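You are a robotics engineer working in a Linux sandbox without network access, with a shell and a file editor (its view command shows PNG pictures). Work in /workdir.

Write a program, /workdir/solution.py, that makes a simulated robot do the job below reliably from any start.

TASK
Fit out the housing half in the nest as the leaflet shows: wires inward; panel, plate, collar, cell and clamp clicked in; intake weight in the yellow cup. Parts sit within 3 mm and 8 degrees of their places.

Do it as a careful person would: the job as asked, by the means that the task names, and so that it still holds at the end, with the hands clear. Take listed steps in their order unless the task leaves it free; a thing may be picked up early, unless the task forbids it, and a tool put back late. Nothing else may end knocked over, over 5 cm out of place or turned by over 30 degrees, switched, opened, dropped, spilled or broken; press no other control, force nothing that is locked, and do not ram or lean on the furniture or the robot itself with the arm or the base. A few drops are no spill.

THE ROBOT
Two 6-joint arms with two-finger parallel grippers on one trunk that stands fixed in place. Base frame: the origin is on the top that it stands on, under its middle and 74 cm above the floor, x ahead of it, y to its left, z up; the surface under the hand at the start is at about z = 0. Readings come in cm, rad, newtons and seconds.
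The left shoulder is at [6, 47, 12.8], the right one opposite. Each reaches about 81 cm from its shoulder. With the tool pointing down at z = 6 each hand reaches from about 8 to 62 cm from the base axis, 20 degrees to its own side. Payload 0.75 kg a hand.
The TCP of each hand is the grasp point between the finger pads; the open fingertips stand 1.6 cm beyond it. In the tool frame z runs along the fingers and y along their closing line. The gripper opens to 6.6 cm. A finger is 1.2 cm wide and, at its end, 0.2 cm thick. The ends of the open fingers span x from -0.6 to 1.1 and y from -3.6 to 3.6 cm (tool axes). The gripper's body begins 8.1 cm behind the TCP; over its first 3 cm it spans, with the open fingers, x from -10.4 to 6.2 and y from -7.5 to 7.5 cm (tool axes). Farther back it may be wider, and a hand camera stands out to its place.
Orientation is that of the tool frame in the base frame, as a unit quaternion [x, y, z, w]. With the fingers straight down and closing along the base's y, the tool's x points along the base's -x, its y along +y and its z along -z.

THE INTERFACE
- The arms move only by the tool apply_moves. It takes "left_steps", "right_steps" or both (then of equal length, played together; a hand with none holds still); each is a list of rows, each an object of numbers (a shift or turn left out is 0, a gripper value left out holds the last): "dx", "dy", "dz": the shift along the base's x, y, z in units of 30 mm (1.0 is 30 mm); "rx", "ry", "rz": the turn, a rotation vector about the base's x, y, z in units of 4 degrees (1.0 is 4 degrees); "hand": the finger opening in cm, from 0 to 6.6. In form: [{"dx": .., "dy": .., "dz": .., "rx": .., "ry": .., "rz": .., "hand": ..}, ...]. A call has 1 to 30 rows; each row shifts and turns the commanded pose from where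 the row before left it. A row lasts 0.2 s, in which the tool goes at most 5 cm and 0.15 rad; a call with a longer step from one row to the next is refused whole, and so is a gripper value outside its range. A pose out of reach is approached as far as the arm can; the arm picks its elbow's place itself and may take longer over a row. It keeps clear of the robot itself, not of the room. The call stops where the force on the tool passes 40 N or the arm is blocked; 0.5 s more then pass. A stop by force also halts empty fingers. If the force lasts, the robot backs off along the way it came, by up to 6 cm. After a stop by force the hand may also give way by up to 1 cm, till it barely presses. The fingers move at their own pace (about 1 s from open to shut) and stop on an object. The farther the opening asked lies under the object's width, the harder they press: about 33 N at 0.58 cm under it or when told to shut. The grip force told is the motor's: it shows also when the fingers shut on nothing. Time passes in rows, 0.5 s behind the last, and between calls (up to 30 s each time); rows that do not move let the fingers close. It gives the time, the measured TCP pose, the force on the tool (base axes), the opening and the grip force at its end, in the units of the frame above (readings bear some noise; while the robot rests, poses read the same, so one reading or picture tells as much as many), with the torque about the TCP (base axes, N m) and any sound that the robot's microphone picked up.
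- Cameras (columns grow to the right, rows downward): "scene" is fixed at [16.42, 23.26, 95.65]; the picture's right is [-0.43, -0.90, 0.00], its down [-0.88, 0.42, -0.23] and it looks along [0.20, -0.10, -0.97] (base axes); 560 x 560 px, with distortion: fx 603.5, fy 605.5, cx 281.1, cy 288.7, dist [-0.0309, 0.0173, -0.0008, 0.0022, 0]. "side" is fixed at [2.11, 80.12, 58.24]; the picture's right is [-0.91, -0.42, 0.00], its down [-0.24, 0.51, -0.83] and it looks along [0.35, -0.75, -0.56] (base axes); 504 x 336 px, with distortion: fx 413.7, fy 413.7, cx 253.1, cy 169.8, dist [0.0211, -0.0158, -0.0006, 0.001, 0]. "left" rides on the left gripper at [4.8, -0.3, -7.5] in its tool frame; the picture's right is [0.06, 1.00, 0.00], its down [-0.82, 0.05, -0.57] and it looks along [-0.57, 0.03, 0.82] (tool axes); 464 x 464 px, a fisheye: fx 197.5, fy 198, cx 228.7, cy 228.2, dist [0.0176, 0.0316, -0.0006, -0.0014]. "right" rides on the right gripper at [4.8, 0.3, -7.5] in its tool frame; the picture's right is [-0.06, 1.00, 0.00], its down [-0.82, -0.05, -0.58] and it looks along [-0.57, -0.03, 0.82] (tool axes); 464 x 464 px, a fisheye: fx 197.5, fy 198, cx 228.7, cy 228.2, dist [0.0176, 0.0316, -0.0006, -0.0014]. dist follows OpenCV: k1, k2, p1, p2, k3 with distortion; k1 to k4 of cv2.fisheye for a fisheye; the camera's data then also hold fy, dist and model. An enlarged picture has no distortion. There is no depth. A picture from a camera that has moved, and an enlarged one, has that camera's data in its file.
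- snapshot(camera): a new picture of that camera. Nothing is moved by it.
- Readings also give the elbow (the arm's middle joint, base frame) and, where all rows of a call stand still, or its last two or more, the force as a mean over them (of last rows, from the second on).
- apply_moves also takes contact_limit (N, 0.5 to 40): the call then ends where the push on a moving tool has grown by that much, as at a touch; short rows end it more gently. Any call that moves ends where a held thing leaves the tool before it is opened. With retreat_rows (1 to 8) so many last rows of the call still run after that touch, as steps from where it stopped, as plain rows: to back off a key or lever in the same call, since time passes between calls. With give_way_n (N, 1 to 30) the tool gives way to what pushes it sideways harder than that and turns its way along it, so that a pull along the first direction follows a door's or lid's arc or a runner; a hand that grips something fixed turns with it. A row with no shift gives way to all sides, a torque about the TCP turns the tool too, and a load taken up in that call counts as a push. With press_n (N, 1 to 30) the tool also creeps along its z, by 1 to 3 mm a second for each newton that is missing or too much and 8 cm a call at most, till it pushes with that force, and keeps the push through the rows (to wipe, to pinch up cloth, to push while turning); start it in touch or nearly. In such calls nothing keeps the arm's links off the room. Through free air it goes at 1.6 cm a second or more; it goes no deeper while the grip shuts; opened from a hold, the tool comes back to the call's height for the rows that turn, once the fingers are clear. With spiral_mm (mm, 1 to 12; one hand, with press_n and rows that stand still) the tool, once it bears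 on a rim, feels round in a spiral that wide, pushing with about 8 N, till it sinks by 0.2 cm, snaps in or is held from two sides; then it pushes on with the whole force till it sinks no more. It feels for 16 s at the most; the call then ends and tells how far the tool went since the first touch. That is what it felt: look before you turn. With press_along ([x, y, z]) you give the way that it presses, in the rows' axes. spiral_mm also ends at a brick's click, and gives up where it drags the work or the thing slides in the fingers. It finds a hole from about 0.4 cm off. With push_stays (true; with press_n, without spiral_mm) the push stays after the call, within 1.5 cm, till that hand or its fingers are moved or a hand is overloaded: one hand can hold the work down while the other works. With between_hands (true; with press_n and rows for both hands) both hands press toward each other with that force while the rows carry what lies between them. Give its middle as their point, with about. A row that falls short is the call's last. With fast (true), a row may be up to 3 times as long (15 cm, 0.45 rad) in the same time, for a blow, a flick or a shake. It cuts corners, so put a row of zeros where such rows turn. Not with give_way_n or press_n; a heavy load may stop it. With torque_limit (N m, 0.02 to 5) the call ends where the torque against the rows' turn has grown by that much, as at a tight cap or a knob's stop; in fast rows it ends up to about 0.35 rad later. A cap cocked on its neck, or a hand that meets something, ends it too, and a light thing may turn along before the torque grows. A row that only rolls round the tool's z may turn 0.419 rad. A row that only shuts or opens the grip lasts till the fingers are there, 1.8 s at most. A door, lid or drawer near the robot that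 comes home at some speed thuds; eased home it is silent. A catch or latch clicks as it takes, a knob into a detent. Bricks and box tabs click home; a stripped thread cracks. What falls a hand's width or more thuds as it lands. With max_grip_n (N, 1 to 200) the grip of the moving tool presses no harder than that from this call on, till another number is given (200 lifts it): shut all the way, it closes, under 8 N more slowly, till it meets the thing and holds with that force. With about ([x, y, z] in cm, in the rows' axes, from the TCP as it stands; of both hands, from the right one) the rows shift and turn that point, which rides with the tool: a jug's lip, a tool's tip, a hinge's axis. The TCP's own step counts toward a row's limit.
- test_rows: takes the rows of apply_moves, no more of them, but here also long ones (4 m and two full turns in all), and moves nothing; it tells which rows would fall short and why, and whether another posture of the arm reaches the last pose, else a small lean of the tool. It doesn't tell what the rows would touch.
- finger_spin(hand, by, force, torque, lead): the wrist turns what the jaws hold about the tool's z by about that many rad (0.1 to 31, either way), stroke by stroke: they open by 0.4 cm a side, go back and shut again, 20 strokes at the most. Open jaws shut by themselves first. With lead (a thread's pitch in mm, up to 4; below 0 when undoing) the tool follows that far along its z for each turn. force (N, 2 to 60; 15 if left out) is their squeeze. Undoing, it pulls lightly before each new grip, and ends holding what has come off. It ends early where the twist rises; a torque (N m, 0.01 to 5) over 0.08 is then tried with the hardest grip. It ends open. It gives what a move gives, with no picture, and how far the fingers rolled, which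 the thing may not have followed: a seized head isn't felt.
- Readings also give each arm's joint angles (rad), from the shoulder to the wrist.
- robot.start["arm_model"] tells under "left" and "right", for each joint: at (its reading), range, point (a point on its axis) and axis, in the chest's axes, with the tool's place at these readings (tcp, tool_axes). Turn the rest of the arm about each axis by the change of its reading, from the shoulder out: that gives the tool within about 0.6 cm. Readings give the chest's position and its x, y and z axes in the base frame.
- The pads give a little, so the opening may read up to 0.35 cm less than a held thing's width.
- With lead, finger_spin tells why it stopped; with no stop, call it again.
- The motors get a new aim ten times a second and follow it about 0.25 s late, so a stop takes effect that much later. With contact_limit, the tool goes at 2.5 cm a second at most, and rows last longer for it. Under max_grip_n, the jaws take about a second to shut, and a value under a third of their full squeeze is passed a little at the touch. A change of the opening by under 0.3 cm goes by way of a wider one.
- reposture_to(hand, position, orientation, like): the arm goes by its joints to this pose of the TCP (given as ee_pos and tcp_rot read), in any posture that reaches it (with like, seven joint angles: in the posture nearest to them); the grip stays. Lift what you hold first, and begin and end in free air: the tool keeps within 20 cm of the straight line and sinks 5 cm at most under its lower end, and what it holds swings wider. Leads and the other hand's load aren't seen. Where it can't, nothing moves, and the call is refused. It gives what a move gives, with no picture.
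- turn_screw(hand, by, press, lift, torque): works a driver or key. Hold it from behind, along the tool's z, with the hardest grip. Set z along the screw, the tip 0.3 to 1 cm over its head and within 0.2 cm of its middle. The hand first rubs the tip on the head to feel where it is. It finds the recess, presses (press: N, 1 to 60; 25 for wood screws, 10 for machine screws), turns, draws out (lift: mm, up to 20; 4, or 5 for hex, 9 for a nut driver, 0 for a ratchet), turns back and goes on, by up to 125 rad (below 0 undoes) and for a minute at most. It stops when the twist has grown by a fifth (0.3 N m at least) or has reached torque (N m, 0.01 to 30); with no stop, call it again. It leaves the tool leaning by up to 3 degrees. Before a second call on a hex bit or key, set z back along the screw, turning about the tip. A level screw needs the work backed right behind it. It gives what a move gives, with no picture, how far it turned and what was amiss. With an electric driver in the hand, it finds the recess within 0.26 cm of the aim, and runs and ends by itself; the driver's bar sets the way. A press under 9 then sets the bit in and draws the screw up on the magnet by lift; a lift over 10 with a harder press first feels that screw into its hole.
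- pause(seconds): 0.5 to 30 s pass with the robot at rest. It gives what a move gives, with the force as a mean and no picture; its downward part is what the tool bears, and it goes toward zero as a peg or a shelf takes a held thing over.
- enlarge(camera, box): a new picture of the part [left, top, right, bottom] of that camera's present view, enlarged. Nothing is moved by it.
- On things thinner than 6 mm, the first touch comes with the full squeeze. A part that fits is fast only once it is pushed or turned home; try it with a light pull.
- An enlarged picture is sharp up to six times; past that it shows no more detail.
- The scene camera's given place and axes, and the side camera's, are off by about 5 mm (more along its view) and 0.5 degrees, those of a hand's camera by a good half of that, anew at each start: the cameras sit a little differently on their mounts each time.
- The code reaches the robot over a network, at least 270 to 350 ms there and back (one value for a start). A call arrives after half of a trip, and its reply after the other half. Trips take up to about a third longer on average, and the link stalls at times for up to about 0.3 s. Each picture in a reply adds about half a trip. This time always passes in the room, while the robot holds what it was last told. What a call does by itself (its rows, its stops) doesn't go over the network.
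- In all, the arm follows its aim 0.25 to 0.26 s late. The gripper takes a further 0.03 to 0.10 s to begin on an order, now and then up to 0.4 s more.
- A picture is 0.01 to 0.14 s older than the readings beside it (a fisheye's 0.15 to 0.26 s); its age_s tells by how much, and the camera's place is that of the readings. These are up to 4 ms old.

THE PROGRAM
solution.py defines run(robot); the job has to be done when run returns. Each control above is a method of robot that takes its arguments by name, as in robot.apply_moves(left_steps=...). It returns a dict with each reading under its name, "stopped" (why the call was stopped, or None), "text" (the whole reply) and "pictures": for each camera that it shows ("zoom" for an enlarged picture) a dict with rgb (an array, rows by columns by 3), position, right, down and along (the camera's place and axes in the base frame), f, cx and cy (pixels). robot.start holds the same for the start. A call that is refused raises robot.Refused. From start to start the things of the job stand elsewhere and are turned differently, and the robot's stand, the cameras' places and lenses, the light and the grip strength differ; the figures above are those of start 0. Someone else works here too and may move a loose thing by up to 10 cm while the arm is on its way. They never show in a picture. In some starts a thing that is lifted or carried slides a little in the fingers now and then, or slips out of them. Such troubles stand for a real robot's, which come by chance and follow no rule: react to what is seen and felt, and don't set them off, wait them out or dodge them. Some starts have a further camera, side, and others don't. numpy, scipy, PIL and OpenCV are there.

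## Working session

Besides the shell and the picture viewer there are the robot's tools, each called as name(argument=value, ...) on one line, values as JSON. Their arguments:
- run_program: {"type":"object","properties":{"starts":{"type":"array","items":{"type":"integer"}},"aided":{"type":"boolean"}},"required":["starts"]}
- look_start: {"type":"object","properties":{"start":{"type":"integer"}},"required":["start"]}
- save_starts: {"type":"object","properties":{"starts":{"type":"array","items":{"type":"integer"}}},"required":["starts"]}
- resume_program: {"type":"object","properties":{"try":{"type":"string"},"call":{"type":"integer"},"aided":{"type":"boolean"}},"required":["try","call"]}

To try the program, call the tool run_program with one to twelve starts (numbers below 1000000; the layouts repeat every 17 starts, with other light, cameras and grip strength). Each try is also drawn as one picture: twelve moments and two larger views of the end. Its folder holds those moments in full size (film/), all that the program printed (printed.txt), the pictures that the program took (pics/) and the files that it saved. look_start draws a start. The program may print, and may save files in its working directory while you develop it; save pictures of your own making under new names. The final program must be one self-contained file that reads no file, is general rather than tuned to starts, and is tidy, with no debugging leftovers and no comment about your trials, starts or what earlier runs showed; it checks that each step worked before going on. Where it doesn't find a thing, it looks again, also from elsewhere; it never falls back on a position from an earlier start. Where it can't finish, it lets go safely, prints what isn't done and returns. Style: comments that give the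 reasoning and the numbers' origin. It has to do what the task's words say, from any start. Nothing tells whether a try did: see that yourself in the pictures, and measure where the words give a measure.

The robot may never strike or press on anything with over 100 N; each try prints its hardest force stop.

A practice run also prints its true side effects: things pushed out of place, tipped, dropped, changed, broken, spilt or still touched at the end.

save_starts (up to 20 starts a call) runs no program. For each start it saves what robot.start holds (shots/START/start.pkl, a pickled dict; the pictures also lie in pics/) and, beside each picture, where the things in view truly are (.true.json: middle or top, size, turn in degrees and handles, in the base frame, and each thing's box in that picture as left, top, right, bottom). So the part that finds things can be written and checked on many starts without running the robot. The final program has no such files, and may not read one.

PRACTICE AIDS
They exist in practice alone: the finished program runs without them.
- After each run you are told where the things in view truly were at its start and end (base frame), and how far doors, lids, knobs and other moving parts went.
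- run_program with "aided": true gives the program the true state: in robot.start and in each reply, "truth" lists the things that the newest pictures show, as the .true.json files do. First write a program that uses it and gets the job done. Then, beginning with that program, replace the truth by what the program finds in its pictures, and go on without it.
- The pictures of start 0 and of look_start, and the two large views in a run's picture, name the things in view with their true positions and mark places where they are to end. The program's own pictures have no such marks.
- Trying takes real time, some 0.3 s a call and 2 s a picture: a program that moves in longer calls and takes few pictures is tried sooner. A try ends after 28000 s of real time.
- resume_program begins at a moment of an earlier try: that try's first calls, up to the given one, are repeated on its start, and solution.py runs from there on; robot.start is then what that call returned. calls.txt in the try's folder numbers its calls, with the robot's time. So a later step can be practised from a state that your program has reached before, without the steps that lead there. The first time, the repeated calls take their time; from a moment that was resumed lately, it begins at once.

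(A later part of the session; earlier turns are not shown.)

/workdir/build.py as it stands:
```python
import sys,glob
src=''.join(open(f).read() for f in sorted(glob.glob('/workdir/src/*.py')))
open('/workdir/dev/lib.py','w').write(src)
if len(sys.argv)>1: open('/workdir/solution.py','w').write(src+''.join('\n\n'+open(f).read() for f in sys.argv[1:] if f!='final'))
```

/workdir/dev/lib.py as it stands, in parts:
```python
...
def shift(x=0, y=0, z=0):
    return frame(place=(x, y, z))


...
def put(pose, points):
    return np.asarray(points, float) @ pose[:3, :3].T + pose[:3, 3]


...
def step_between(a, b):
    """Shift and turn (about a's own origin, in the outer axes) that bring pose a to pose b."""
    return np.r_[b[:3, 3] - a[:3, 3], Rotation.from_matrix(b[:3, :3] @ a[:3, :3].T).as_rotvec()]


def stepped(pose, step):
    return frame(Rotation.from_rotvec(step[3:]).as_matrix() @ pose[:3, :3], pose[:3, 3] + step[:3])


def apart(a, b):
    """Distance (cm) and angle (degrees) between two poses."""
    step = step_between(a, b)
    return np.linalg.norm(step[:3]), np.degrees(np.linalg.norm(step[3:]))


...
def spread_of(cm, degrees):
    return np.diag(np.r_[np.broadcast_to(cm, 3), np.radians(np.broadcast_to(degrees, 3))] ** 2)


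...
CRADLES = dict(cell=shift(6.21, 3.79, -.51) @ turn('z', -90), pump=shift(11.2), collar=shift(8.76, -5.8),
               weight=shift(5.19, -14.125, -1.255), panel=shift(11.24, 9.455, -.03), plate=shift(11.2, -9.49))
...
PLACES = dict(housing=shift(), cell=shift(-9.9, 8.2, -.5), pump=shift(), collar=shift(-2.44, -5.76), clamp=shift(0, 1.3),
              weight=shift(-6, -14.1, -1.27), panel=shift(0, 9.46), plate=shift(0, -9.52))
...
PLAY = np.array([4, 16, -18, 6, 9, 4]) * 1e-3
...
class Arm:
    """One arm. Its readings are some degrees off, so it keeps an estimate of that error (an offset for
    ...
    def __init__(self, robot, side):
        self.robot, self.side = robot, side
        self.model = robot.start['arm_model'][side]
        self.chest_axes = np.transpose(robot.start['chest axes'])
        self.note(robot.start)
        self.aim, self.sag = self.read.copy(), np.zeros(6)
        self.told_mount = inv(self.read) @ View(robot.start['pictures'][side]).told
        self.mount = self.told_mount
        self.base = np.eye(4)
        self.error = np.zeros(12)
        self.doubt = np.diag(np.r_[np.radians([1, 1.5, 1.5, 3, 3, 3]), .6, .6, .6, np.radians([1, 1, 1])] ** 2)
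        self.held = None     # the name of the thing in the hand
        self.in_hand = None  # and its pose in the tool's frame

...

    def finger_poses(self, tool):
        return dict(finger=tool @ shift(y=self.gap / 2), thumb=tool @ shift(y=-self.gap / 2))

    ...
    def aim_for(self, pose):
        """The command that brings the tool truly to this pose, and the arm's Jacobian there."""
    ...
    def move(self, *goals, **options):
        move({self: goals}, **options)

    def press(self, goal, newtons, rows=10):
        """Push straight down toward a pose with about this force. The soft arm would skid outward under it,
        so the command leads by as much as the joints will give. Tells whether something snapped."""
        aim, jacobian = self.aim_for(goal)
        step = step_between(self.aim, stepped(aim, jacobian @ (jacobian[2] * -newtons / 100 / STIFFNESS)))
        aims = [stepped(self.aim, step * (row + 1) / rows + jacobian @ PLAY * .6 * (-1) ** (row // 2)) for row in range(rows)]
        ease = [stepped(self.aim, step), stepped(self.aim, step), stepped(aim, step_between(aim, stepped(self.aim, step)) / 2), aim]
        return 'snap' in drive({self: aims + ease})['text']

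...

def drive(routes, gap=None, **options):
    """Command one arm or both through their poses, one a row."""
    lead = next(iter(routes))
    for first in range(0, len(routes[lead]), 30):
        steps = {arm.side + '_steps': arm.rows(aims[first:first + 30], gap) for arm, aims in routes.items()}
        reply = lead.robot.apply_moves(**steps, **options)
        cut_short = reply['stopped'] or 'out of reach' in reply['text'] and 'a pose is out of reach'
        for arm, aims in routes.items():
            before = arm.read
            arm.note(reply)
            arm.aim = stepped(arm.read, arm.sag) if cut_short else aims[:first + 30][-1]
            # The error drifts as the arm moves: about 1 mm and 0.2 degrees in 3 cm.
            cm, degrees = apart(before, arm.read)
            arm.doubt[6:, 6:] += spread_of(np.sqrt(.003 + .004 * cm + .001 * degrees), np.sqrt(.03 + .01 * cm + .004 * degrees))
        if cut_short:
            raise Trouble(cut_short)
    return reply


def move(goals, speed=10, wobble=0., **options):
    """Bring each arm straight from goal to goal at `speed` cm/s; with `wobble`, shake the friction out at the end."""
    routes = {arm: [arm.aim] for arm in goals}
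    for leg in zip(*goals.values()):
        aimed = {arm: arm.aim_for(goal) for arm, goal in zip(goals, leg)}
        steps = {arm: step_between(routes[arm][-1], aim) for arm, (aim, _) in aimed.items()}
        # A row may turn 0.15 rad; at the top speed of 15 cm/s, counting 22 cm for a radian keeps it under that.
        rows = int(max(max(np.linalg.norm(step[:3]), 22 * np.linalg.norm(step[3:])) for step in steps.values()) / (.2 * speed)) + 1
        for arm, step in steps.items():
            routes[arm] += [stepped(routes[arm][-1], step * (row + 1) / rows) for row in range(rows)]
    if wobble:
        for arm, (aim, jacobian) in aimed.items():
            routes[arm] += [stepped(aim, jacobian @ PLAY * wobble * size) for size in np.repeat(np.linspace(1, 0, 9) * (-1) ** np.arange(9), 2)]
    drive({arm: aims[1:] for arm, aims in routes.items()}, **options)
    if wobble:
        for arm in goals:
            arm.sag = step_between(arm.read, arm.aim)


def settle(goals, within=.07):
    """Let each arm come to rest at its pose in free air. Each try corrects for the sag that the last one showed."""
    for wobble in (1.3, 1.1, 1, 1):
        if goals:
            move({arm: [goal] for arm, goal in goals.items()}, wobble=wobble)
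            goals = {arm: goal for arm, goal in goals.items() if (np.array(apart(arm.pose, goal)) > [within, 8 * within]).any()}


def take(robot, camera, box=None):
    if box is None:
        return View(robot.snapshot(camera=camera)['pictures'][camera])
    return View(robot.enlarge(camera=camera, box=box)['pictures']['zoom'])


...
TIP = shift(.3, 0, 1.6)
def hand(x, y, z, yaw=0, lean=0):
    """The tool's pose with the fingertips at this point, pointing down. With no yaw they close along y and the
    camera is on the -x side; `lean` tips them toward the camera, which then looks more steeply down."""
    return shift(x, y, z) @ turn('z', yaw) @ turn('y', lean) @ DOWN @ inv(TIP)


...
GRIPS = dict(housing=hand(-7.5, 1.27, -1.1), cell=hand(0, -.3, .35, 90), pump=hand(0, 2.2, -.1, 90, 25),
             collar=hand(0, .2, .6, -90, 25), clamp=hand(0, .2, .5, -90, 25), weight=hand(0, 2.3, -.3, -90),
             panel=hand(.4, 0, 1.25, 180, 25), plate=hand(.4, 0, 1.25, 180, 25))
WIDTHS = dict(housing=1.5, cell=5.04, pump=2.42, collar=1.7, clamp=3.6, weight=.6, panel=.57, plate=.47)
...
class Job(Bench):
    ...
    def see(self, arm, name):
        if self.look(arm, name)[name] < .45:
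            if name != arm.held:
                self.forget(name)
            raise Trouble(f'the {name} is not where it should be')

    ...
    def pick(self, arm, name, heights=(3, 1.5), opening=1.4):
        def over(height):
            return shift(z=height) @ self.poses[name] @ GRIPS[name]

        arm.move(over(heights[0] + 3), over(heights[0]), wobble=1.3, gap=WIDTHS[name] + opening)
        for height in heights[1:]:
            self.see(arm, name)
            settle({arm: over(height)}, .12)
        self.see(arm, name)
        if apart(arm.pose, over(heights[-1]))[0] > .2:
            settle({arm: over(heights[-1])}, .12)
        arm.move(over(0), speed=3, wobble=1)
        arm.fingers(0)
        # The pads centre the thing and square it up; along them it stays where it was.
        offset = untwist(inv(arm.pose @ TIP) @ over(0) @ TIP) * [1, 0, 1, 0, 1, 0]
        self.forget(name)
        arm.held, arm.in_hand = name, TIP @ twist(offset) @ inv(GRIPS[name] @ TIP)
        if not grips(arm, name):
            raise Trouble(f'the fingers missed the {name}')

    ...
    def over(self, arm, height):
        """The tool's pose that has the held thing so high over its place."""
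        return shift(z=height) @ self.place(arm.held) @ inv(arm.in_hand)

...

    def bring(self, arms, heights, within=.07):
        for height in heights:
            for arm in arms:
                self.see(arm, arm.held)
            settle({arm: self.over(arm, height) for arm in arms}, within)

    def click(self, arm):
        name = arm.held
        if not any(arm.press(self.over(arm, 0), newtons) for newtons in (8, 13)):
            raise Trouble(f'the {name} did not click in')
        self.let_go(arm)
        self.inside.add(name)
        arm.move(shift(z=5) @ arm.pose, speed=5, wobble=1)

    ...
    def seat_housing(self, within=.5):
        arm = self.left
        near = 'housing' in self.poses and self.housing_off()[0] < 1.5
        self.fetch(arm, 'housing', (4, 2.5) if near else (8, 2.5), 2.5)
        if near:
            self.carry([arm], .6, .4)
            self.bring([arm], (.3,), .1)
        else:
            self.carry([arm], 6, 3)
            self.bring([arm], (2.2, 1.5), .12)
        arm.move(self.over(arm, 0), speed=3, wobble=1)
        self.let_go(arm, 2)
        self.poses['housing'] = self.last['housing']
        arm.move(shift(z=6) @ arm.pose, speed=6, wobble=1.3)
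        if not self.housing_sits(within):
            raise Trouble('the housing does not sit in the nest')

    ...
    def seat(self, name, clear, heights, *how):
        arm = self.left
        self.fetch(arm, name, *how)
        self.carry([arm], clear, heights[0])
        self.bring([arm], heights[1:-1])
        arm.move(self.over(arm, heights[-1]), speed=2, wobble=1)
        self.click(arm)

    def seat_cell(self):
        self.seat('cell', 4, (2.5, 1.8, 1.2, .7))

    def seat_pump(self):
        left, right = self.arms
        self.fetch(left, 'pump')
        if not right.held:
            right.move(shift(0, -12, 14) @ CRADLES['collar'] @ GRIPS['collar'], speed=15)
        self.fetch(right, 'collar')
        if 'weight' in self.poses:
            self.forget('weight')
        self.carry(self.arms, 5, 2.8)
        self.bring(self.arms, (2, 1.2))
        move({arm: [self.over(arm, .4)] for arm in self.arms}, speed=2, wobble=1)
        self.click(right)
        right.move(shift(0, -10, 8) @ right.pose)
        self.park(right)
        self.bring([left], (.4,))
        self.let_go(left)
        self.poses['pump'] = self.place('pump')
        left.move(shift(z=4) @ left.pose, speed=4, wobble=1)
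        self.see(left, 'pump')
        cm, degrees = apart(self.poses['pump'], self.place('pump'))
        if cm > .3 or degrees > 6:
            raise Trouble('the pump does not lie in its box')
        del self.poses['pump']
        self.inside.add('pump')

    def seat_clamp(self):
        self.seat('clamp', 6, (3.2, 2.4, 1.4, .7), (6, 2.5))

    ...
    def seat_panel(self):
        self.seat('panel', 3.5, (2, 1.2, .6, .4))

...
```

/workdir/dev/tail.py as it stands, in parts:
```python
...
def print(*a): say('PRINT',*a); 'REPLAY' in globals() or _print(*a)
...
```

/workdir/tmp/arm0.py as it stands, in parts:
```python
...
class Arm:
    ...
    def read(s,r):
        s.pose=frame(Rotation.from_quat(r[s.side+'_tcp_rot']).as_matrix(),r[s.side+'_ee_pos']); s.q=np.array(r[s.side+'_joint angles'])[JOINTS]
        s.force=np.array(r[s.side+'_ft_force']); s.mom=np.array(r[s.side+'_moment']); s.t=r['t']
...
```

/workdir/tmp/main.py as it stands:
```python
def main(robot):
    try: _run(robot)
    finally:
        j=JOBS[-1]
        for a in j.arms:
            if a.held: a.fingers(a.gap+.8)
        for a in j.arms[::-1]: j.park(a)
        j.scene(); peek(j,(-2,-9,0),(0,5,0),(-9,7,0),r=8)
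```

run_program(starts=[0,1,2])

```text
start 0: the program ran to its end; ended at 517 s after 108 calls; force stops 0; side effects: none; picture: runs/022_start0/film.png
truly, at the start (base frame, cm): bare housing half middle [39.3, 32.5, 0.8], turned -82.0 degrees; leaded pump middle [46.7, 9.7, 3.0], turned -90.0 degrees; piped intake weight middle [40.7, -3.6, 1.7], turned 90.0 degrees; leaded switch panel middle [46.7, 19.4, 3.0], turned -90.0 degrees; leaded lamp plate middle [46.7, 0.5, 3.0], turned -90.0 degrees; leaded battery cell middle [41.7, 13.8, 2.5], turned -180.0 degrees; piped bottle collar middle [44.3, 4.2, 3.0], turned -90.0 degrees; pump clamp middle [19.4, 30.8, 1.3], turned -78.0 degrees; crank case middle [35.5, -13.5, 3.6], turned -90.0 degrees; diaphragm holder middle [27.0, -16.5, 0.7], turned -90.0 degrees; short intake tube middle [41.2, 1.4, 2.0]; large motor middle [44.0, -13.5, 3.2], turned -90.0 degrees; red cell wire middle [43.4, 12.2, 1.7]; black cell wire middle [43.6, 11.7, 1.7]; wobble plate middle [37.0, -21.5, 0.9], turned -90.0 degrees; short feed tube middle [46.9, 5.0, 3.3]
truly, at the end (base frame, cm): bare housing half middle [39.3, 32.5, 0.8], turned -82.0 degrees; leaded pump middle [46.7, 9.7, 3.0], turned -90.0 degrees; piped intake weight middle [40.7, -3.6, 1.7], turned 90.0 degrees; leaded switch panel middle [46.7, 19.4, 3.0], turned -90.0 degrees; leaded lamp plate middle [46.7, 0.5, 3.0], turned -90.0 degrees; leaded battery cell middle [41.7, 13.8, 2.5], turned -180.0 degrees; piped bottle collar middle [44.3, 4.2, 3.0], turned -90.0 degrees; pump clamp middle [19.4, 30.8, 1.3], turned -78.0 degrees; short feed tube middle [46.9, 5.0, 3.3]; short intake tube middle [41.2, 1.4, 2.0]; black cell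 wire middle [43.6, 11.7, 1.7]; black lamp wire middle [51.1, 11.0, 1.9]; red cell wire middle [43.4, 12.2, 1.7]; red lamp wire middle [51.7, 10.9, 1.7]; black motor wire middle [48.7, 16.5, 2.2]; large motor middle [44.0, -13.5, 3.2], turned -90.0 degrees
^^^^^^
  File "solution.py", line 634, in move
    drive({arm: aims[1:] for arm, aims in routes.items()}, **options)
    ~~~~~^^^^^^^^^^^^^^^^^^^^^^^^^^^^^^^^^^^^^^^^^^^^^^^^^^^^^^^^^^^^
  File "solution.py", line 617, in drive
    raise Trouble(cut_short)
<run_path>.Trouble: a pose is out of reach

start 1: the program ran to its end; ended at 11 s after 3 calls; force stops 0; side effects: none; picture: runs/022_start1/film.png
truly, at the start (base frame, cm): bare housing half middle [28.1, 35.5, 0.8], turned -84.0 degrees; leaded pump middle [46.7, 9.7, 3.0], turned -90.0 degrees; piped intake weight middle [40.7, -3.6, 1.7], turned 90.0 degrees; leaded switch panel middle [46.7, 19.4, 3.0], turned -90.0 degrees; leaded lamp plate middle [46.7, 0.5, 3.0], turned -90.0 degrees; leaded battery cell middle [41.7, 13.8, 2.5], turned -180.0 degrees; piped bottle collar middle [44.3, 4.2, 3.0], turned -90.0 degrees; pump clamp middle [26.8, 30.6, 1.3], turned -67.0 degrees; crank case middle [35.5, -13.5, 3.6], turned -90.0 degrees; large motor middle [44.0, -13.5, 3.2], turned -90.0 degrees; short intake tube middle [41.2, 1.4, 2.0]; diaphragm holder middle [27.0, -16.5, 0.7], turned -90.0 degrees; wobble plate middle [37.0, -21.5, 0.9], turned -90.0 degrees; short feed tube middle [46.9, 5.0, 3.3]; brass cam middle [45.0, -21.5, 0.6], turned -90.0 degrees; black cell wire middle [43.6, 11.7, 1.7]
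truly, at the end (base frame, cm): bare housing half middle [28.1, 35.5, 0.8], turned -84.0 degrees; leaded pump middle [46.7, 9.7, 3.0], turned -90.0 degrees; piped intake weight middle [40.7, -3.6, 1.7], turned 90.0 degrees; leaded switch panel middle [46.7, 19.4, 3.0], turned -90.0 degrees; leaded lamp plate middle [46.7, 0.5, 3.0], turned -90.0 degrees; leaded battery cell middle [41.7, 13.8, 2.5], turned -180.0 degrees; piped bottle collar middle [44.3, 4.2, 3.0], turned -90.0 degrees; pump clamp middle [26.8, 30.6, 1.3], turned -67.0 degrees; short feed tube middle [46.9, 5.0, 3.3]; short intake tube middle [41.2, 1.4, 2.0]; black cell wire middle [43.6, 11.7, 1.7]; red cell wire middle [43.4, 12.2, 1.7]; black lamp wire middle [51.1, 11.0, 1.9]; red lamp wire middle [51.7, 11.0, 1.7]; black motor wire middle [48.7, 16.5, 2.2]; large motor middle [44.0, -13.5, 3.2], turned -90.0 degrees
^^^^^^
  File "solution.py", line 634, in move
    drive({arm: aims[1:] for arm, aims in routes.items()}, **options)
    ~~~~~^^^^^^^^^^^^^^^^^^^^^^^^^^^^^^^^^^^^^^^^^^^^^^^^^^^^^^^^^^^^
  File "solution.py", line 617, in drive
    raise Trouble(cut_short)
<run_path>.Trouble: a pose is out of reach

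start 2: the program ran to its end; ended at 11 s after 3 calls; force stops 0; side effects: none; picture: runs/022_start2/film.png
truly, at the start (base frame, cm): bare housing half middle [40.2, 36.0, 0.8], turned -92.0 degrees; leaded pump middle [46.7, 9.7, 3.0], turned -90.0 degrees; piped intake weight middle [40.7, -3.6, 1.7], turned 90.0 degrees; leaded switch panel middle [46.7, 19.4, 3.0], turned -90.0 degrees; leaded lamp plate middle [46.7, 0.5, 3.0], turned -90.0 degrees; leaded battery cell middle [41.7, 13.8, 2.5], turned -180.0 degrees; piped bottle collar middle [44.3, 4.2, 3.0], turned -90.0 degrees; pump clamp middle [25.4, 33.0, 1.3], turned -85.0 degrees; short intake tube middle [41.2, 1.4, 2.0]; crank case middle [35.5, -13.5, 3.6], turned -90.0 degrees; black motor wire middle [48.7, 16.5, 2.2]; diaphragm holder middle [27.0, -16.5, 0.7], turned -90.0 degrees; red cell wire middle [43.4, 12.2, 1.7]; red motor wire middle [49.8, 16.5, 2.0]; black cell wire middle [43.6, 11.7, 1.7]; large motor middle [44.0, -13.5, 3.2], turned -90.0 degrees
truly, at the end (base frame, cm): bare housing half middle [40.2, 36.0, 0.8], turned -92.0 degrees; leaded pump middle [46.7, 9.7, 3.0], turned -90.0 degrees; piped intake weight middle [40.7, -3.6, 1.7], turned 90.0 degrees; leaded switch panel middle [46.7, 19.4, 3.0], turned -90.0 degrees; leaded lamp plate middle [46.7, 0.5, 3.0], turned -90.0 degrees; leaded battery cell middle [41.7, 13.8, 2.5], turned -180.0 degrees; piped bottle collar middle [44.3, 4.2, 3.0], turned -90.0 degrees; pump clamp middle [25.4, 33.0, 1.3], turned -85.0 degrees; short feed tube middle [46.9, 5.0, 3.3]; short intake tube middle [41.2, 1.4, 2.0]; black cell wire middle [43.6, 11.7, 1.7]; red cell wire middle [43.4, 12.2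, 1.7]; black lamp wire middle [51.1, 11.0, 1.9]; red lamp wire middle [51.7, 10.9, 1.7]; black motor wire middle [48.7, 16.5, 2.2]; red motor wire middle [49.8, 16.5, 2.0]
^^^^^^
  File "solution.py", line 634, in move
    drive({arm: aims[1:] for arm, aims in routes.items()}, **options)
    ~~~~~^^^^^^^^^^^^^^^^^^^^^^^^^^^^^^^^^^^^^^^^^^^^^^^^^^^^^^^^^^^^
  File "solution.py", line 617, in drive
    raise Trouble(cut_short)
<run_path>.Trouble: a pose is out of reach
```

```bash
cd /workdir; for d in $(ls -d runs/* | tail -3); do echo $d; ./L 0 $d; done
```

```text
runs/022_start0
 7 Rcrad band [2 23 -22 4 12 5] diff [-1 -6 19 3 -16 -4] [1 3 -3 -7 -1 0] mid mm [2.17 3.69 9.11]
 12 Rcrad A mean [2.8 3.7 10.8] sd [0.4 0.8 2]
 17 Rcrad B mean [3.6 4.3 10.7] sd [0.4 0.7 3.8]
 22 Rcrad C mean [3.3 5.2 11.1] sd [0.8 0.7 1.3]
 27 Rcrad D mean [3.1 5.6 11.4] sd [0.6 0.6 1.8]
 33 Rseat band [1 14 -8 4 3 2] diff [1 -4 8 1 -6 5] [-2 -1 -3 2 3 1] mid mm [3.2 5.79 7.06]
 38 Rseat A mean [3.7 6.5 8.3] sd [0.9 0.4 0.8]
 43 Rseat B mean [4 7.6 8.9] sd [0.6 0.9 1]
 48 Rseat C mean [3.6 7.9 8.6] sd [1.3 0.7 1.3]
 53 Rseat D mean [2.3 8.4 9.3] sd [0.3 0.6 1.4]
 60 Lpanel band [4 11 -10 2 7 4] diff [2 1 2 2 -2 2] [2 -1 4 -7 2 4] mid mm [1.17 -4.25 2.83]
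 65 Lpanel A mean [0.8 -3.7 2.8] sd [0.6 0.7 0.8]
 70 Lpanel B mean [1.3 -3.4 3] sd [0.3 0.6 0.8]
 75 Lpanel C mean [1.2 -3.2 4] sd [0.7 0.4 0.1]
 80 Lpanel D mean [0.7 -2.8 3] sd [0.8 0.5 0.3]
 86 Lplate band [3 18 -12 2 7 4] diff [2 -3 2 -2 0 -2] [1 0 -1 -3 1 -2] mid mm [-0.36 -2.85 9.88]
 91 Lplate A mean [0.2 -3.4 10] sd [0.2 0.7 1]
 96 Lplate B mean [0.3 -2.9 9.3] sd [0.7 1 0.9]
101 Lplate C mean [0.5 -3.8 8] sd [0.5 0.9 1.7]
106 Lplate D mean [0.4 -3.6 9.1] sd [0.8 0.7 1.5]
108 TEXT None left hand out of reach, approached as far as the arm can: row 4 (row 4: the arm is stretched; short by 0.4 cm and 0.0 rad)
108 Traceback (most recent call last):
 File "solution.py", line 1095, in run
 try: main(rec)
 ~~~~^^^^^
 File "solution.py", line 1129, in main
 arm.move(shift(z=6)@P,P,speed=15)
 ~~~~~~~~^^^^^^^^^^^^^^^^^^^^^^^^^
 File "solution.py", line 580, in move
 move({self: goals}, **options)
 ~~~~^^^^^^^^^^^^^^^^^^^^^^^^^^
 File "solution.py", line 634, in move
 drive({arm: aims[1:] for arm, aims in routes.items()}, **options)
 ~~~~~^^^^^^^^^^^^^^^^^^^^^^^^^^^^^^^^^^^^^^^^^^^^^^^^^^^^^^^^^^^^
 File "solution.py", line 617, in drive
 raise Trouble(cut_short)
<run_path>.Trouble: a pose is out of reach

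runs/022_start1
 3 TEXT None right hand out of reach, approached as far as the arm can: row 15 (row 15: the arm is stretched; short by 0.3 cm and 0.017 rad)
 3 Traceback (most recent call last):
 File "solution.py", line 1095, in run
 try: main(rec)
 ~~~~^^^^^
 File "solution.py", line 1129, in main
 arm.move(shift(z=6)@P,P,speed=15)
 ~~~~~~~~^^^^^^^^^^^^^^^^^^^^^^^^^
 File "solution.py", line 580, in move
 move({self: goals}, **options)
 ~~~~^^^^^^^^^^^^^^^^^^^^^^^^^^
 File "solution.py", line 634, in move
 drive({arm: aims[1:] for arm, aims in routes.items()}, **options)
 ~~~~~^^^^^^^^^^^^^^^^^^^^^^^^^^^^^^^^^^^^^^^^^^^^^^^^^^^^^^^^^^^^
 File "solution.py", line 617, in drive
 raise Trouble(cut_short)
<run_path>.Trouble: a pose is out of reach

runs/022_start2
 3 TEXT None right hand out of reach, approached as far as the arm can: row 15 (row 15: the arm is stretched; short by 0.4 cm and 0.017 rad)
 3 Traceback (most recent call last):
 File "solution.py", line 1095, in run
 try: main(rec)
 ~~~~^^^^^
 File "solution.py", line 1129, in main
 arm.move(shift(z=6)@P,P,speed=15)
 ~~~~~~~~^^^^^^^^^^^^^^^^^^^^^^^^^
 File "solution.py", line 580, in move
 move({self: goals}, **options)
 ~~~~^^^^^^^^^^^^^^^^^^^^^^^^^^
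 File "solution.py", line 634, in move
 drive({arm: aims[1:] for arm, aims in routes.items()}, **options)
 ~~~~~^^^^^^^^^^^^^^^^^^^^^^^^^^^^^^^^^^^^^^^^^^^^^^^^^^^^^^^^^^^^
 File "solution.py", line 617, in drive
 raise Trouble(cut_short)
<run_path>.Trouble: a pose is out of reach
```

```bash
cd /workdir && cat > tmp/reach.py <<'E'
import pickle,sys,numpy as np,glob
sys.path.insert(0,'/workdir/dev')
from lib import *
np.set_printoptions(precision=1,suppress=True,linewidth=200)
for s in range(17):
    st=pickle.load(open(f'/workdir/shots/{s}/start.pkl','rb'))
    m=st['arm_model']
    print(s,np.array(st['chest position']),[np.array(m[k]['point'][1]) for k in('left','right')],np.array(st['chest axes']).ravel()[[1,2,5]], 'side' in st['pictures'],np.array(st['pictures']['scene']['position']),np.array(st['pictures']['scene']['along']))
m=st['arm_model']['right']
for k in m: print(k,np.array(m[k]).round(2).tolist())
E
python3 tmp/reach.py
```

```text
0 [ 0.   0.  12.8] [array([ 6., 47.,  0.]), array([  6., -47.,   0.])] [0. 0. 0.] True [16.4 23.3 95.7] [ 0.2 -0.1 -1. ]
1 [ 0.  -0.  12.8] [array([ 6., 47.,  0.]), array([  6., -47.,   0.])] [0. 0. 0.] True [ 7.7  7.8 92.8] [ 0.3  0.1 -1. ]
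2 [ 0.   0.  12.8] [array([ 6., 47.,  0.]), array([  6., -47.,   0.])] [0. 0. 0.] True [ -3.2  29.3 125.5] [ 0.3 -0.1 -0.9]
3 [ 0.   0.  12.8] [array([ 6., 47.,  0.]), array([  6., -47.,   0.])] [0. 0. 0.] True [16.1 11.5 95. ] [ 0.2  0.1 -1. ]
4 [-0.   0.  12.8] [array([ 6., 47.,  0.]), array([  6., -47.,   0.])] [0. 0. 0.] True [16.5 17.4 95.7] [ 0.2 -0.  -1. ]
5 [ 0.  -0.  12.8] [array([ 6., 47.,  0.]), array([  6., -47.,   0.])] [0. 0. 0.] True [14.2 10.6 95. ] [ 0.2  0.1 -1. ]
6 [-0.   0.  12.8] [array([ 6., 47.,  0.]), array([  6., -47.,   0.])] [0. 0. 0.] True [ 38.5  33.5 130.9] [-0.1 -0.1 -1. ]
7 [-0.  -0.  12.8] [array([ 6., 47.,  0.]), array([  6., -47.,   0.])] [0. 0. 0.] True [35.9 26.6 96. ] [-0.1 -0.1 -1. ]
8 [ 0.   0.  12.8] [array([ 6., 47.,  0.]), array([  6., -47.,   0.])] [0. 0. 0.] True [ 5.3 14.9 92.6] [ 0.3  0.1 -1. ]
9 [ 0.  -0.  12.8] [array([ 6., 47.,  0.]), array([  6., -47.,   0.])] [0. 0. 0.] True [ 7.3  1.9 91.6] [ 0.2  0.2 -1. ]
10 [ 0.  -0.  12.8] [array([ 6., 47.,  0.]), array([  6., -47.,   0.])] [0. 0. 0.] True [ 5.3  8.  92.1] [ 0.3  0.1 -0.9]
11 [ 0.  -0.  12.8] [array([ 6., 47.,  0.]), array([  6., -47.,   0.])] [0. 0. 0.] True [-0.3 10.  91.9] [ 0.4  0.1 -0.9]
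12 [-0.   0.  12.8] [array([ 6., 47.,  0.]), array([  6., -47.,   0.])] [0. 0. 0.] True [ 9.1 -0.1 91.2] [ 0.3  0.2 -0.9]
13 [-0.  -0.  12.8] [array([ 6., 47.,  0.]), array([  6., -47.,   0.])] [0. 0. 0.] True [ 8.9  6.2 92.5] [ 0.3  0.1 -1. ]
14 [ 0.   0.  12.8] [array([ 6., 47.,  0.]), array([  6., -47.,   0.])] [0. 0. 0.] True [ 4.6 13.3 93.6] [ 0.3  0.1 -1. ]
15 [ 0.  -0.  12.8] [array([ 6., 47.,  0.]), array([  6., -47.,   0.])] [0. 0. 0.] True [18.6 12.8 95.3] [ 0.1  0.  -1. ]
16 [-0.   0.  12.8] [array([ 6., 47.,  0.]), array([  6., -47.,   0.])] [0. 0. 0.] True [40.5 27.7 95.4] [-0.1 -0.2 -1. ]
at [0.98, 0.81, 0.0, 0.37, 0.0, 2.0, 0.98]
range [[-3.05, 3.05], [-1.82, 1.22], [0.0, 0.0], [0.03, 3.11], [-3.05, 3.05], [-1.83, 2.2], [-3.05, 3.05]]
point [[6.0, -47.0, -4.8], [6.0, -47.0, 0.0], [6.0, -47.0, 0.0], [20.26, -25.53, 16.47], [30.48, -10.16, 24.18], [35.58, -2.48, 28.04], [35.41, -2.74, 17.57]]
axis [[0.0, 0.0, 1.0], [-0.83, 0.55, 0.0], [0.0, 0.0, 0.0], [-0.83, 0.55, 0.0], [0.51, 0.77, 0.39], [-0.83, 0.55, 0.0], [-0.02, -0.03, -1.0]]Traceback (most recent call last):
  File "/workdir/tmp/reach.py", line 10, in <module>
    for k in m: print(k,np.array(m[k]).round(2).tolist())
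                        ~~~~~~~~~~~~~~~~~~~~^^^
numpy._core._exceptions._UFuncOutputCastingError: Cannot cast ufunc 'multiply' output from dtype('float64') to dtype('bool') with casting rule 'same_kind'
```

```bash
cd /workdir && cat > tmp/reach.py <<'E'
import pickle,sys,numpy as np,glob
sys.path.insert(0,'/workdir/dev')
from lib import *
np.set_printoptions(precision=1,suppress=True,linewidth=200)
S=dict(L=np.array([6,47,12.8]),R=np.array([6,-47,12.8])); B=shift(35.5,10,3)
def d(side,P): return np.linalg.norm(put(B@P,[0,0,-20])-S[side])
for side,name in (('R','collar'),('L','collar'),('L','pump'),('R','pump'),('L','panel'),('L','plate'),('R','plate'),('L','cell'),('L','weight'),('R','weight')):
    for yaw in (0,90,180,-90):
        print(side,name,yaw,*[ (lean,np.array([d(side,shift(z=h)@T[name]@hand(0,0,.5,yaw,lean)) for T in (CRADLES,PLACES) for h in (0,6)])) for lean in (0,25,40)]) if (yaw in(0,180))==(name in('panel','plate','cell')) else 0
E
python3 tmp/reach.py
```

```text
R collar 90 (0, array([65.3, 66.7, 59.5, 61. ])) (25, array([72.4, 73.5, 67.2, 68.3])) (40, array([76. , 76.8, 71.1, 71.9]))
R collar -90 (0, array([64.9, 66.3, 59. , 60.5])) (25, array([57.6, 58.9, 50.9, 52.4])) (40, array([53.7, 54.9, 46.5, 47.8]))
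L collar 90 (0, array([58.5, 60. , 51.8, 53.6])) (25, array([51.8, 53.3, 44.1, 45.9])) (40, array([48.3, 49.6, 40. , 41.5]))
L collar -90 (0, array([58.9, 60.5, 52.3, 54. ])) (25, array([65.5, 66.7, 59.6, 60.9])) (40, array([68.9, 69.8, 63.4, 64.3]))
L pump 90 (0, array([56.2, 57.8, 48.7, 50.5])) (25, array([50.2, 51.8, 41.7, 43.5])) (40, array([47.2, 48.5, 38. , 39.6]))
L pump -90 (0, array([56.6, 58.2, 49.1, 51. ])) (25, array([62.6, 63.8, 55.9, 57.3])) (40, array([65.7, 66.6, 59.4, 60.4]))
R pump 90 (0, array([71.4, 72.6, 65.6, 67. ])) (25, array([78.5, 79.5, 73.4, 74.4])) (40, array([82.2, 83. , 77.3, 78.1]))
R pump -90 (0, array([70.9, 72.2, 65.1, 66.5])) (25, array([63.4, 64.7, 56.9, 58.3])) (40, array([59.5, 60.5, 52.5, 53.7]))
L panel 0 (0, array([50.9, 52.7, 42.4, 44.5])) (25, array([58.1, 59.4, 48.7, 50.3])) (40, array([61.8, 62.7, 52.1, 53.2]))
L panel 180 (0, array([50.4, 52.2, 42. , 44.1])) (25, array([42.9, 44.7, 35.6, 37.7])) (40, array([38.9, 40.5, 32.3, 34.1]))
L plate 0 (0, array([63.2, 64.6, 56.6, 58.2])) (25, array([69.1, 70.2, 61.5, 62.8])) (40, array([72.2, 73. , 64.2, 65.1]))
L plate 180 (0, array([62.8, 64.3, 56.3, 57.9])) (25, array([57. , 58.3, 51.7, 53.2])) (40, array([54. , 55.1, 49.5, 50.7]))
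R plate 0 (0, array([63.9, 65.4, 57.4, 59. ])) (25, array([69.8, 70.9, 62.2, 63.5])) (40, array([72.9, 73.7, 64.9, 65.8]))
R plate 180 (0, array([63.6, 65. , 57.1, 58.7])) (25, array([57.8, 59.1, 52.5, 54. ])) (40, array([54.9, 56. , 50.4, 51.6]))
L cell 0 (0, array([50.4, 52.1, 36.9, 39.3])) (25, array([56.4, 57.8, 42. , 43.8])) (40, array([59.6, 60.6, 44.8, 46.1]))
L cell 180 (0, array([50. , 51.7, 36.6, 39. ])) (25, array([44. , 45.7, 32. , 34.3])) (40, array([41. , 42.4, 30. , 31.9]))
L weight 90 (0, array([62.5, 63.9, 57. , 58.5])) (25, array([55. , 56.3, 48.7, 50.1])) (40, array([51.1, 52.1, 44.2, 45.4]))
L weight -90 (0, array([63. , 64.3, 57.6, 59. ])) (25, array([70.3, 71.3, 65.5, 66.6])) (40, array([74.1, 74.8, 69.6, 70.3]))
R weight 90 (0, array([56.5, 57.9, 50.4, 52. ])) (25, array([63.4, 64.5, 58. , 59.2])) (40, array([67. , 67.8, 61.9, 62.8]))
R weight -90 (0, array([56. , 57.5, 49.9, 51.5])) (25, array([49. , 50.5, 41.9, 43.5])) (40, array([45.4, 46.6, 37.6, 39. ]))
```

```bash
cd /workdir && python3 - <<'E'
import re
p='src/d_arm.py'; s=open(p).read()
s=s.replace("""        self.aim, self.sag = self.read.copy(), np.zeros(6)
""","""        self.aim = self.read.copy()
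        # How far the tool rests from its command, and the variance of that in units of one landing's scatter.
        self.sag, self.sag_doubt = np.zeros(6), 9.
""")
s=s.replace("""            arm.doubt[6:, 6:] += spread_of(""","""            arm.sag_doubt += (cm / 5) ** 2 + (degrees / 15) ** 2 + .03
            arm.doubt[6:, 6:] += spread_of(""")
s=s.replace("""            routes[arm] += [stepped(aim, jacobian @ PLAY * wobble * size) for size in np.repeat(np.linspace(1, 0, 9) * (-1) ** np.arange(9), 2)]
""","""            routes[arm] += [stepped(aim, play(jacobian) * wobble * size) for size in np.repeat(np.linspace(1, 0, 9) * (-1) ** np.arange(9), 2)]
""")
s=s.replace("""            arm.sag = step_between(arm.read, arm.aim)

""","""            gain = arm.sag_doubt / (arm.sag_doubt + 1)
            arm.sag, arm.sag_doubt = arm.sag + gain * (step_between(arm.read, arm.aim) - arm.sag), gain

""")
s=s.replace("""+ jacobian @ PLAY * .6 * (-1) ** (row // 2))""","""+ play(jacobian) * .6 * (-1) ** (row // 2))""")
s=s.replace("""def drive(routes,""",'''def play(jacobian):
    """The tool's step that takes every joint to the edge of its dead band. The bands grow with the load,
    that is with how far the arm is stretched out (the shoulder's lever, in cm)."""
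    return jacobian @ PLAY * np.clip((abs(jacobian[2, 1]) / 50) ** 1.5, .8, 1.45)


def drive(routes,''')
old=s[s.index("def settle("):s.index("def take(")]
new='''def settle(goals, within=.15):
    """Let each arm come to rest at its pose in free air, `within` cm sideways and twice that in height.
    A landing scatters by about 0.8 mm, so it may take several."""
    for wobble in (1.3, 1.2, 1.1, 1.1, 1.2, 1.1, 1.1, 1.1):
        if goals:
            move({arm: [goal] for arm, goal in goals.items()}, speed=4, wobble=wobble)
            goals = {arm: goal for arm, goal in goals.items() if not arm.is_at(goal, within)}


'''
s=s.replace(old,new)
s=s.replace("""    def finger_poses(self, tool):""","""    def is_at(self, pose, within):
        step = step_between(self.pose @ TIP, pose @ TIP)
        return np.linalg.norm(step * [1, 1, .5, 3, 3, 3]) < within

    def finger_poses(self, tool):""")
open(p,'w').write(s)

p='src/f_job.py'; s=open(p).read()
s=s.replace("""        arm.move(over(heights[0] + 3), over(heights[0]), wobble=1.3, gap=WIDTHS[name] + opening)
        for height in heights[1:]:
            self.see(arm, name)
            settle({arm: over(height)}, .12)
        self.see(arm, name)
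        if apart(arm.pose, over(heights[-1]))[0] > .2:
            settle({arm: over(heights[-1])}, .12)
        arm.move(over(0), speed=3, wobble=1)
""","""        arm.move(over(heights[0]) @ shift(z=-3), over(heights[0]), wobble=1.3, gap=WIDTHS[name] + opening)
        for height in heights[1:]:
            self.see(arm, name)
            settle({arm: over(height)}, .25)
        self.see(arm, name)
        if not arm.is_at(over(heights[-1]), .3):
            settle({arm: over(heights[-1])}, .25)
        settle({arm: over(0)}, .15)
""")
s=s.replace("""    def bring(self, arms, heights, within=.07):
        for height in heights:
            for arm in arms:
                self.see(arm, arm.held)
            settle({arm: self.over(arm, height) for arm in arms}, within)
""","""    def bring(self, arms, heights, within=.1):
        for height in heights:
            for arm in arms:
                self.see(arm, arm.held)
            settle({arm: self.over(arm, height) for arm in arms}, within if height == heights[-1] else .2)
""")
s=s.replace("self.bring([arm], (.3,), .1)","self.bring([arm], (.3,))").replace("self.bring([arm], (2.2, 1.5), .12)","self.bring([arm], (2.2, 1.5), .15)")
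s=s.replace("""        self.bring([arm], heights[1:-1])
        arm.move(self.over(arm, heights[-1]), speed=2, wobble=1)
        self.click(arm)
""","""        self.bring([arm], heights[1:])
        self.click(arm)
""")
s=s.replace("(2.5, 1.8, 1.2, .7))","(2.5, 1.6, .8))").replace("(3.2, 2.4, 1.4, .7), (6, 2.5)","(3.2, 2.2, 1), (6, 2.5)").replace("(2, 1.2, .6, .4)","(2, 1, .5)")
s=s.replace("right.move(shift(0, -12, 14) @","right.move(shift(0, -14, 11) @")
open(p,'w').write(s)
E
python3 - <<'E'
import pickle,sys,numpy as np
sys.path.insert(0,'/workdir/dev'); import os; os.chdir('/workdir'); os.system('python3 build.py dev/tail.py tmp/main.py')
from lib import *
class Rb: pass
rb=Rb(); rb.start=pickle.load(open('shots/0/start.pkl','rb'))
for side,name,T in (('right','collar',CRADLES),('right','collar',PLACES),('left','panel',PLACES),('left','plate',PLACES),('left','plate',CRADLES),('left','cell',PLACES),('left','pump',CRADLES),('left','clamp',PLACES)):
    A=Arm(rb,side); A.base=shift(-35.5,-10,-3)
    J=A.aim_for(T[name]@GRIPS[name])[1]; print(side,name,J[2,1].round(1),(play(J)[:3]*10).round(1), np.linalg.solve(J,play(J))[1]/PLAY[1])
E
```

```text
right collar -63.0 [-3.2  4.5 -5.4] 1.4155840725036244
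right collar -57.1 [-2.1  4.6 -3.8] 1.219632987507262
left panel -39.4 [ 0.8 -3.1 -1.3] 0.8
left plate -54.2 [-1.8 -3.6 -4. ] 1.1291582424485263
left plate -61.0 [-2.6 -3.9 -5.9] 1.3478532516546475
left cell -34.8 [ 0.  -3.4 -0.9] 0.8
left pump -52.4 [ 0.2 -4.5 -2.7] 1.0740417571885357
left clamp -46.6 [-1.4 -2.9 -2.8] 0.9008574189406506
```

```bash
cd /workdir && sed -i 's|/ 50) \*\* 1.5, .8, 1.45)|/ 52) ** 1.5, .85, 1.35)|' src/d_arm.py && python3 build.py dev/tail.py tmp/main.py
```

```text
(no output)
```

run_program(starts=[1,2], aided=true)

```text
start 1: the program ran to its end; ended at 594 s after 210 calls; force stops 0; side effects: none; picture: runs/023_start1/film.png
truly, at the start (base frame, cm): bare housing half middle [28.1, 35.5, 0.8], turned -84.0 degrees; leaded pump middle [46.7, 9.7, 3.0], turned -90.0 degrees; piped intake weight middle [40.7, -3.6, 1.7], turned 90.0 degrees; leaded switch panel middle [46.7, 19.4, 3.0], turned -90.0 degrees; leaded lamp plate middle [46.7, 0.5, 3.0], turned -90.0 degrees; leaded battery cell middle [41.7, 13.8, 2.5], turned -180.0 degrees; piped bottle collar middle [44.3, 4.2, 3.0], turned -90.0 degrees; pump clamp middle [26.8, 30.6, 1.3], turned -67.0 degrees; crank case middle [35.5, -13.5, 3.6], turned -90.0 degrees; large motor middle [44.0, -13.5, 3.2], turned -90.0 degrees; short intake tube middle [41.2, 1.4, 2.0]; diaphragm holder middle [27.0, -16.5, 0.7], turned -90.0 degrees; wobble plate middle [37.0, -21.5, 0.9], turned -90.0 degrees; short feed tube middle [46.9, 5.0, 3.3]; brass cam middle [45.0, -21.5, 0.6], turned -90.0 degrees; black cell wire middle [43.6, 11.7, 1.7]
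truly, at the end (base frame, cm): bare housing half middle [32.1, 14.0, 2.6], turned -88.0 degrees; leaded pump middle [37.9, 13.9, 4.3], turned -88.0 degrees; piped intake weight middle [32.6, 0.4, 1.8], turned 92.0 degrees; leaded switch panel middle [46.6, 19.4, 3.0], turned -93.0 degrees; leaded lamp plate middle [46.7, 0.5, 3.0], turned -90.0 degrees; leaded battery cell middle [27.9, 22.1, 2.5], turned -88.0 degrees; piped bottle collar middle [35.6, 8.3, 4.0], turned -88.0 degrees; pump clamp middle [26.8, 30.6, 1.3], turned -67.0 degrees; diaphragm holder middle [27.0, -16.5, 0.7], turned -90.0 degrees; wobble plate middle [37.0, -21.5, 0.9], turned -90.0 degrees; crank case middle [35.5, -13.5, 3.6], turned -90.0 degrees; brass cam middle [45.0, -21.5, 0.6], turned -90.0 degrees; large motor middle [44.0, -13.5, 3.2], turned -90.0 degrees
seat_housing the housing does not sit in the nest
seat_pump the collar did not click in
seat_pump the pump does not lie in its box
seat_pump the collar did not click in
seat_pump the collar did not click in

start 2: the program ran to its end; ended at 668 s after 213 calls; force stops 0; side effects: none; picture: runs/023_start2/film.png
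truly, at the start (base frame, cm): bare housing half middle [40.2, 36.0, 0.8], turned -92.0 degrees; leaded pump middle [46.7, 9.7, 3.0], turned -90.0 degrees; piped intake weight middle [40.7, -3.6, 1.7], turned 90.0 degrees; leaded switch panel middle [46.7, 19.4, 3.0], turned -90.0 degrees; leaded lamp plate middle [46.7, 0.5, 3.0], turned -90.0 degrees; leaded battery cell middle [41.7, 13.8, 2.5], turned -180.0 degrees; piped bottle collar middle [44.3, 4.2, 3.0], turned -90.0 degrees; pump clamp middle [25.4, 33.0, 1.3], turned -85.0 degrees; short intake tube middle [41.2, 1.4, 2.0]; crank case middle [35.5, -13.5, 3.6], turned -90.0 degrees; black motor wire middle [48.7, 16.5, 2.2]; diaphragm holder middle [27.0, -16.5, 0.7], turned -90.0 degrees; red cell wire middle [43.4, 12.2, 1.7]; red motor wire middle [49.8, 16.5, 2.0]; black cell wire middle [43.6, 11.7, 1.7]; large motor middle [44.0, -13.5, 3.2], turned -90.0 degrees
truly, at the end (base frame, cm): bare housing half middle [32.9, 16.9, 2.9], turned -92.0 degrees; leaded pump middle [38.7, 16.5, 4.5], turned -91.0 degrees; piped intake weight middle [32.7, 3.6, 1.9], turned 90.0 degrees; leaded switch panel middle [46.7, 19.4, 3.0], turned -90.0 degrees; leaded lamp plate middle [46.7, 0.5, 3.0], turned -90.0 degrees; leaded battery cell middle [29.2, 25.2, 2.0], turned -92.0 degrees; piped bottle collar middle [36.1, 11.2, 5.0], turned -91.0 degrees; pump clamp middle [25.4, 33.0, 1.3], turned -85.0 degrees; diaphragm holder middle [27.0, -16.5, 0.7], turned -90.0 degrees; wobble plate middle [37.0, -21.5, 0.9], turned -90.0 degrees; crank case middle [35.5, -13.5, 3.6], turned -90.0 degrees; brass cam middle [45.0, -21.5, 0.6], turned -90.0 degrees; valve plate middle [44.5, -43.5, 0.6], turned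 -90.0 degrees; large motor middle [44.0, -13.5, 3.2], turned -90.0 degrees; pump head middle [44.5, -52.5, 1.2], turned -90.0 degrees
seat_pump the pump does not lie in its box
seat_pump the collar did not click in
seat_pump the collar did not click in
seat_pump the collar did not click in
```

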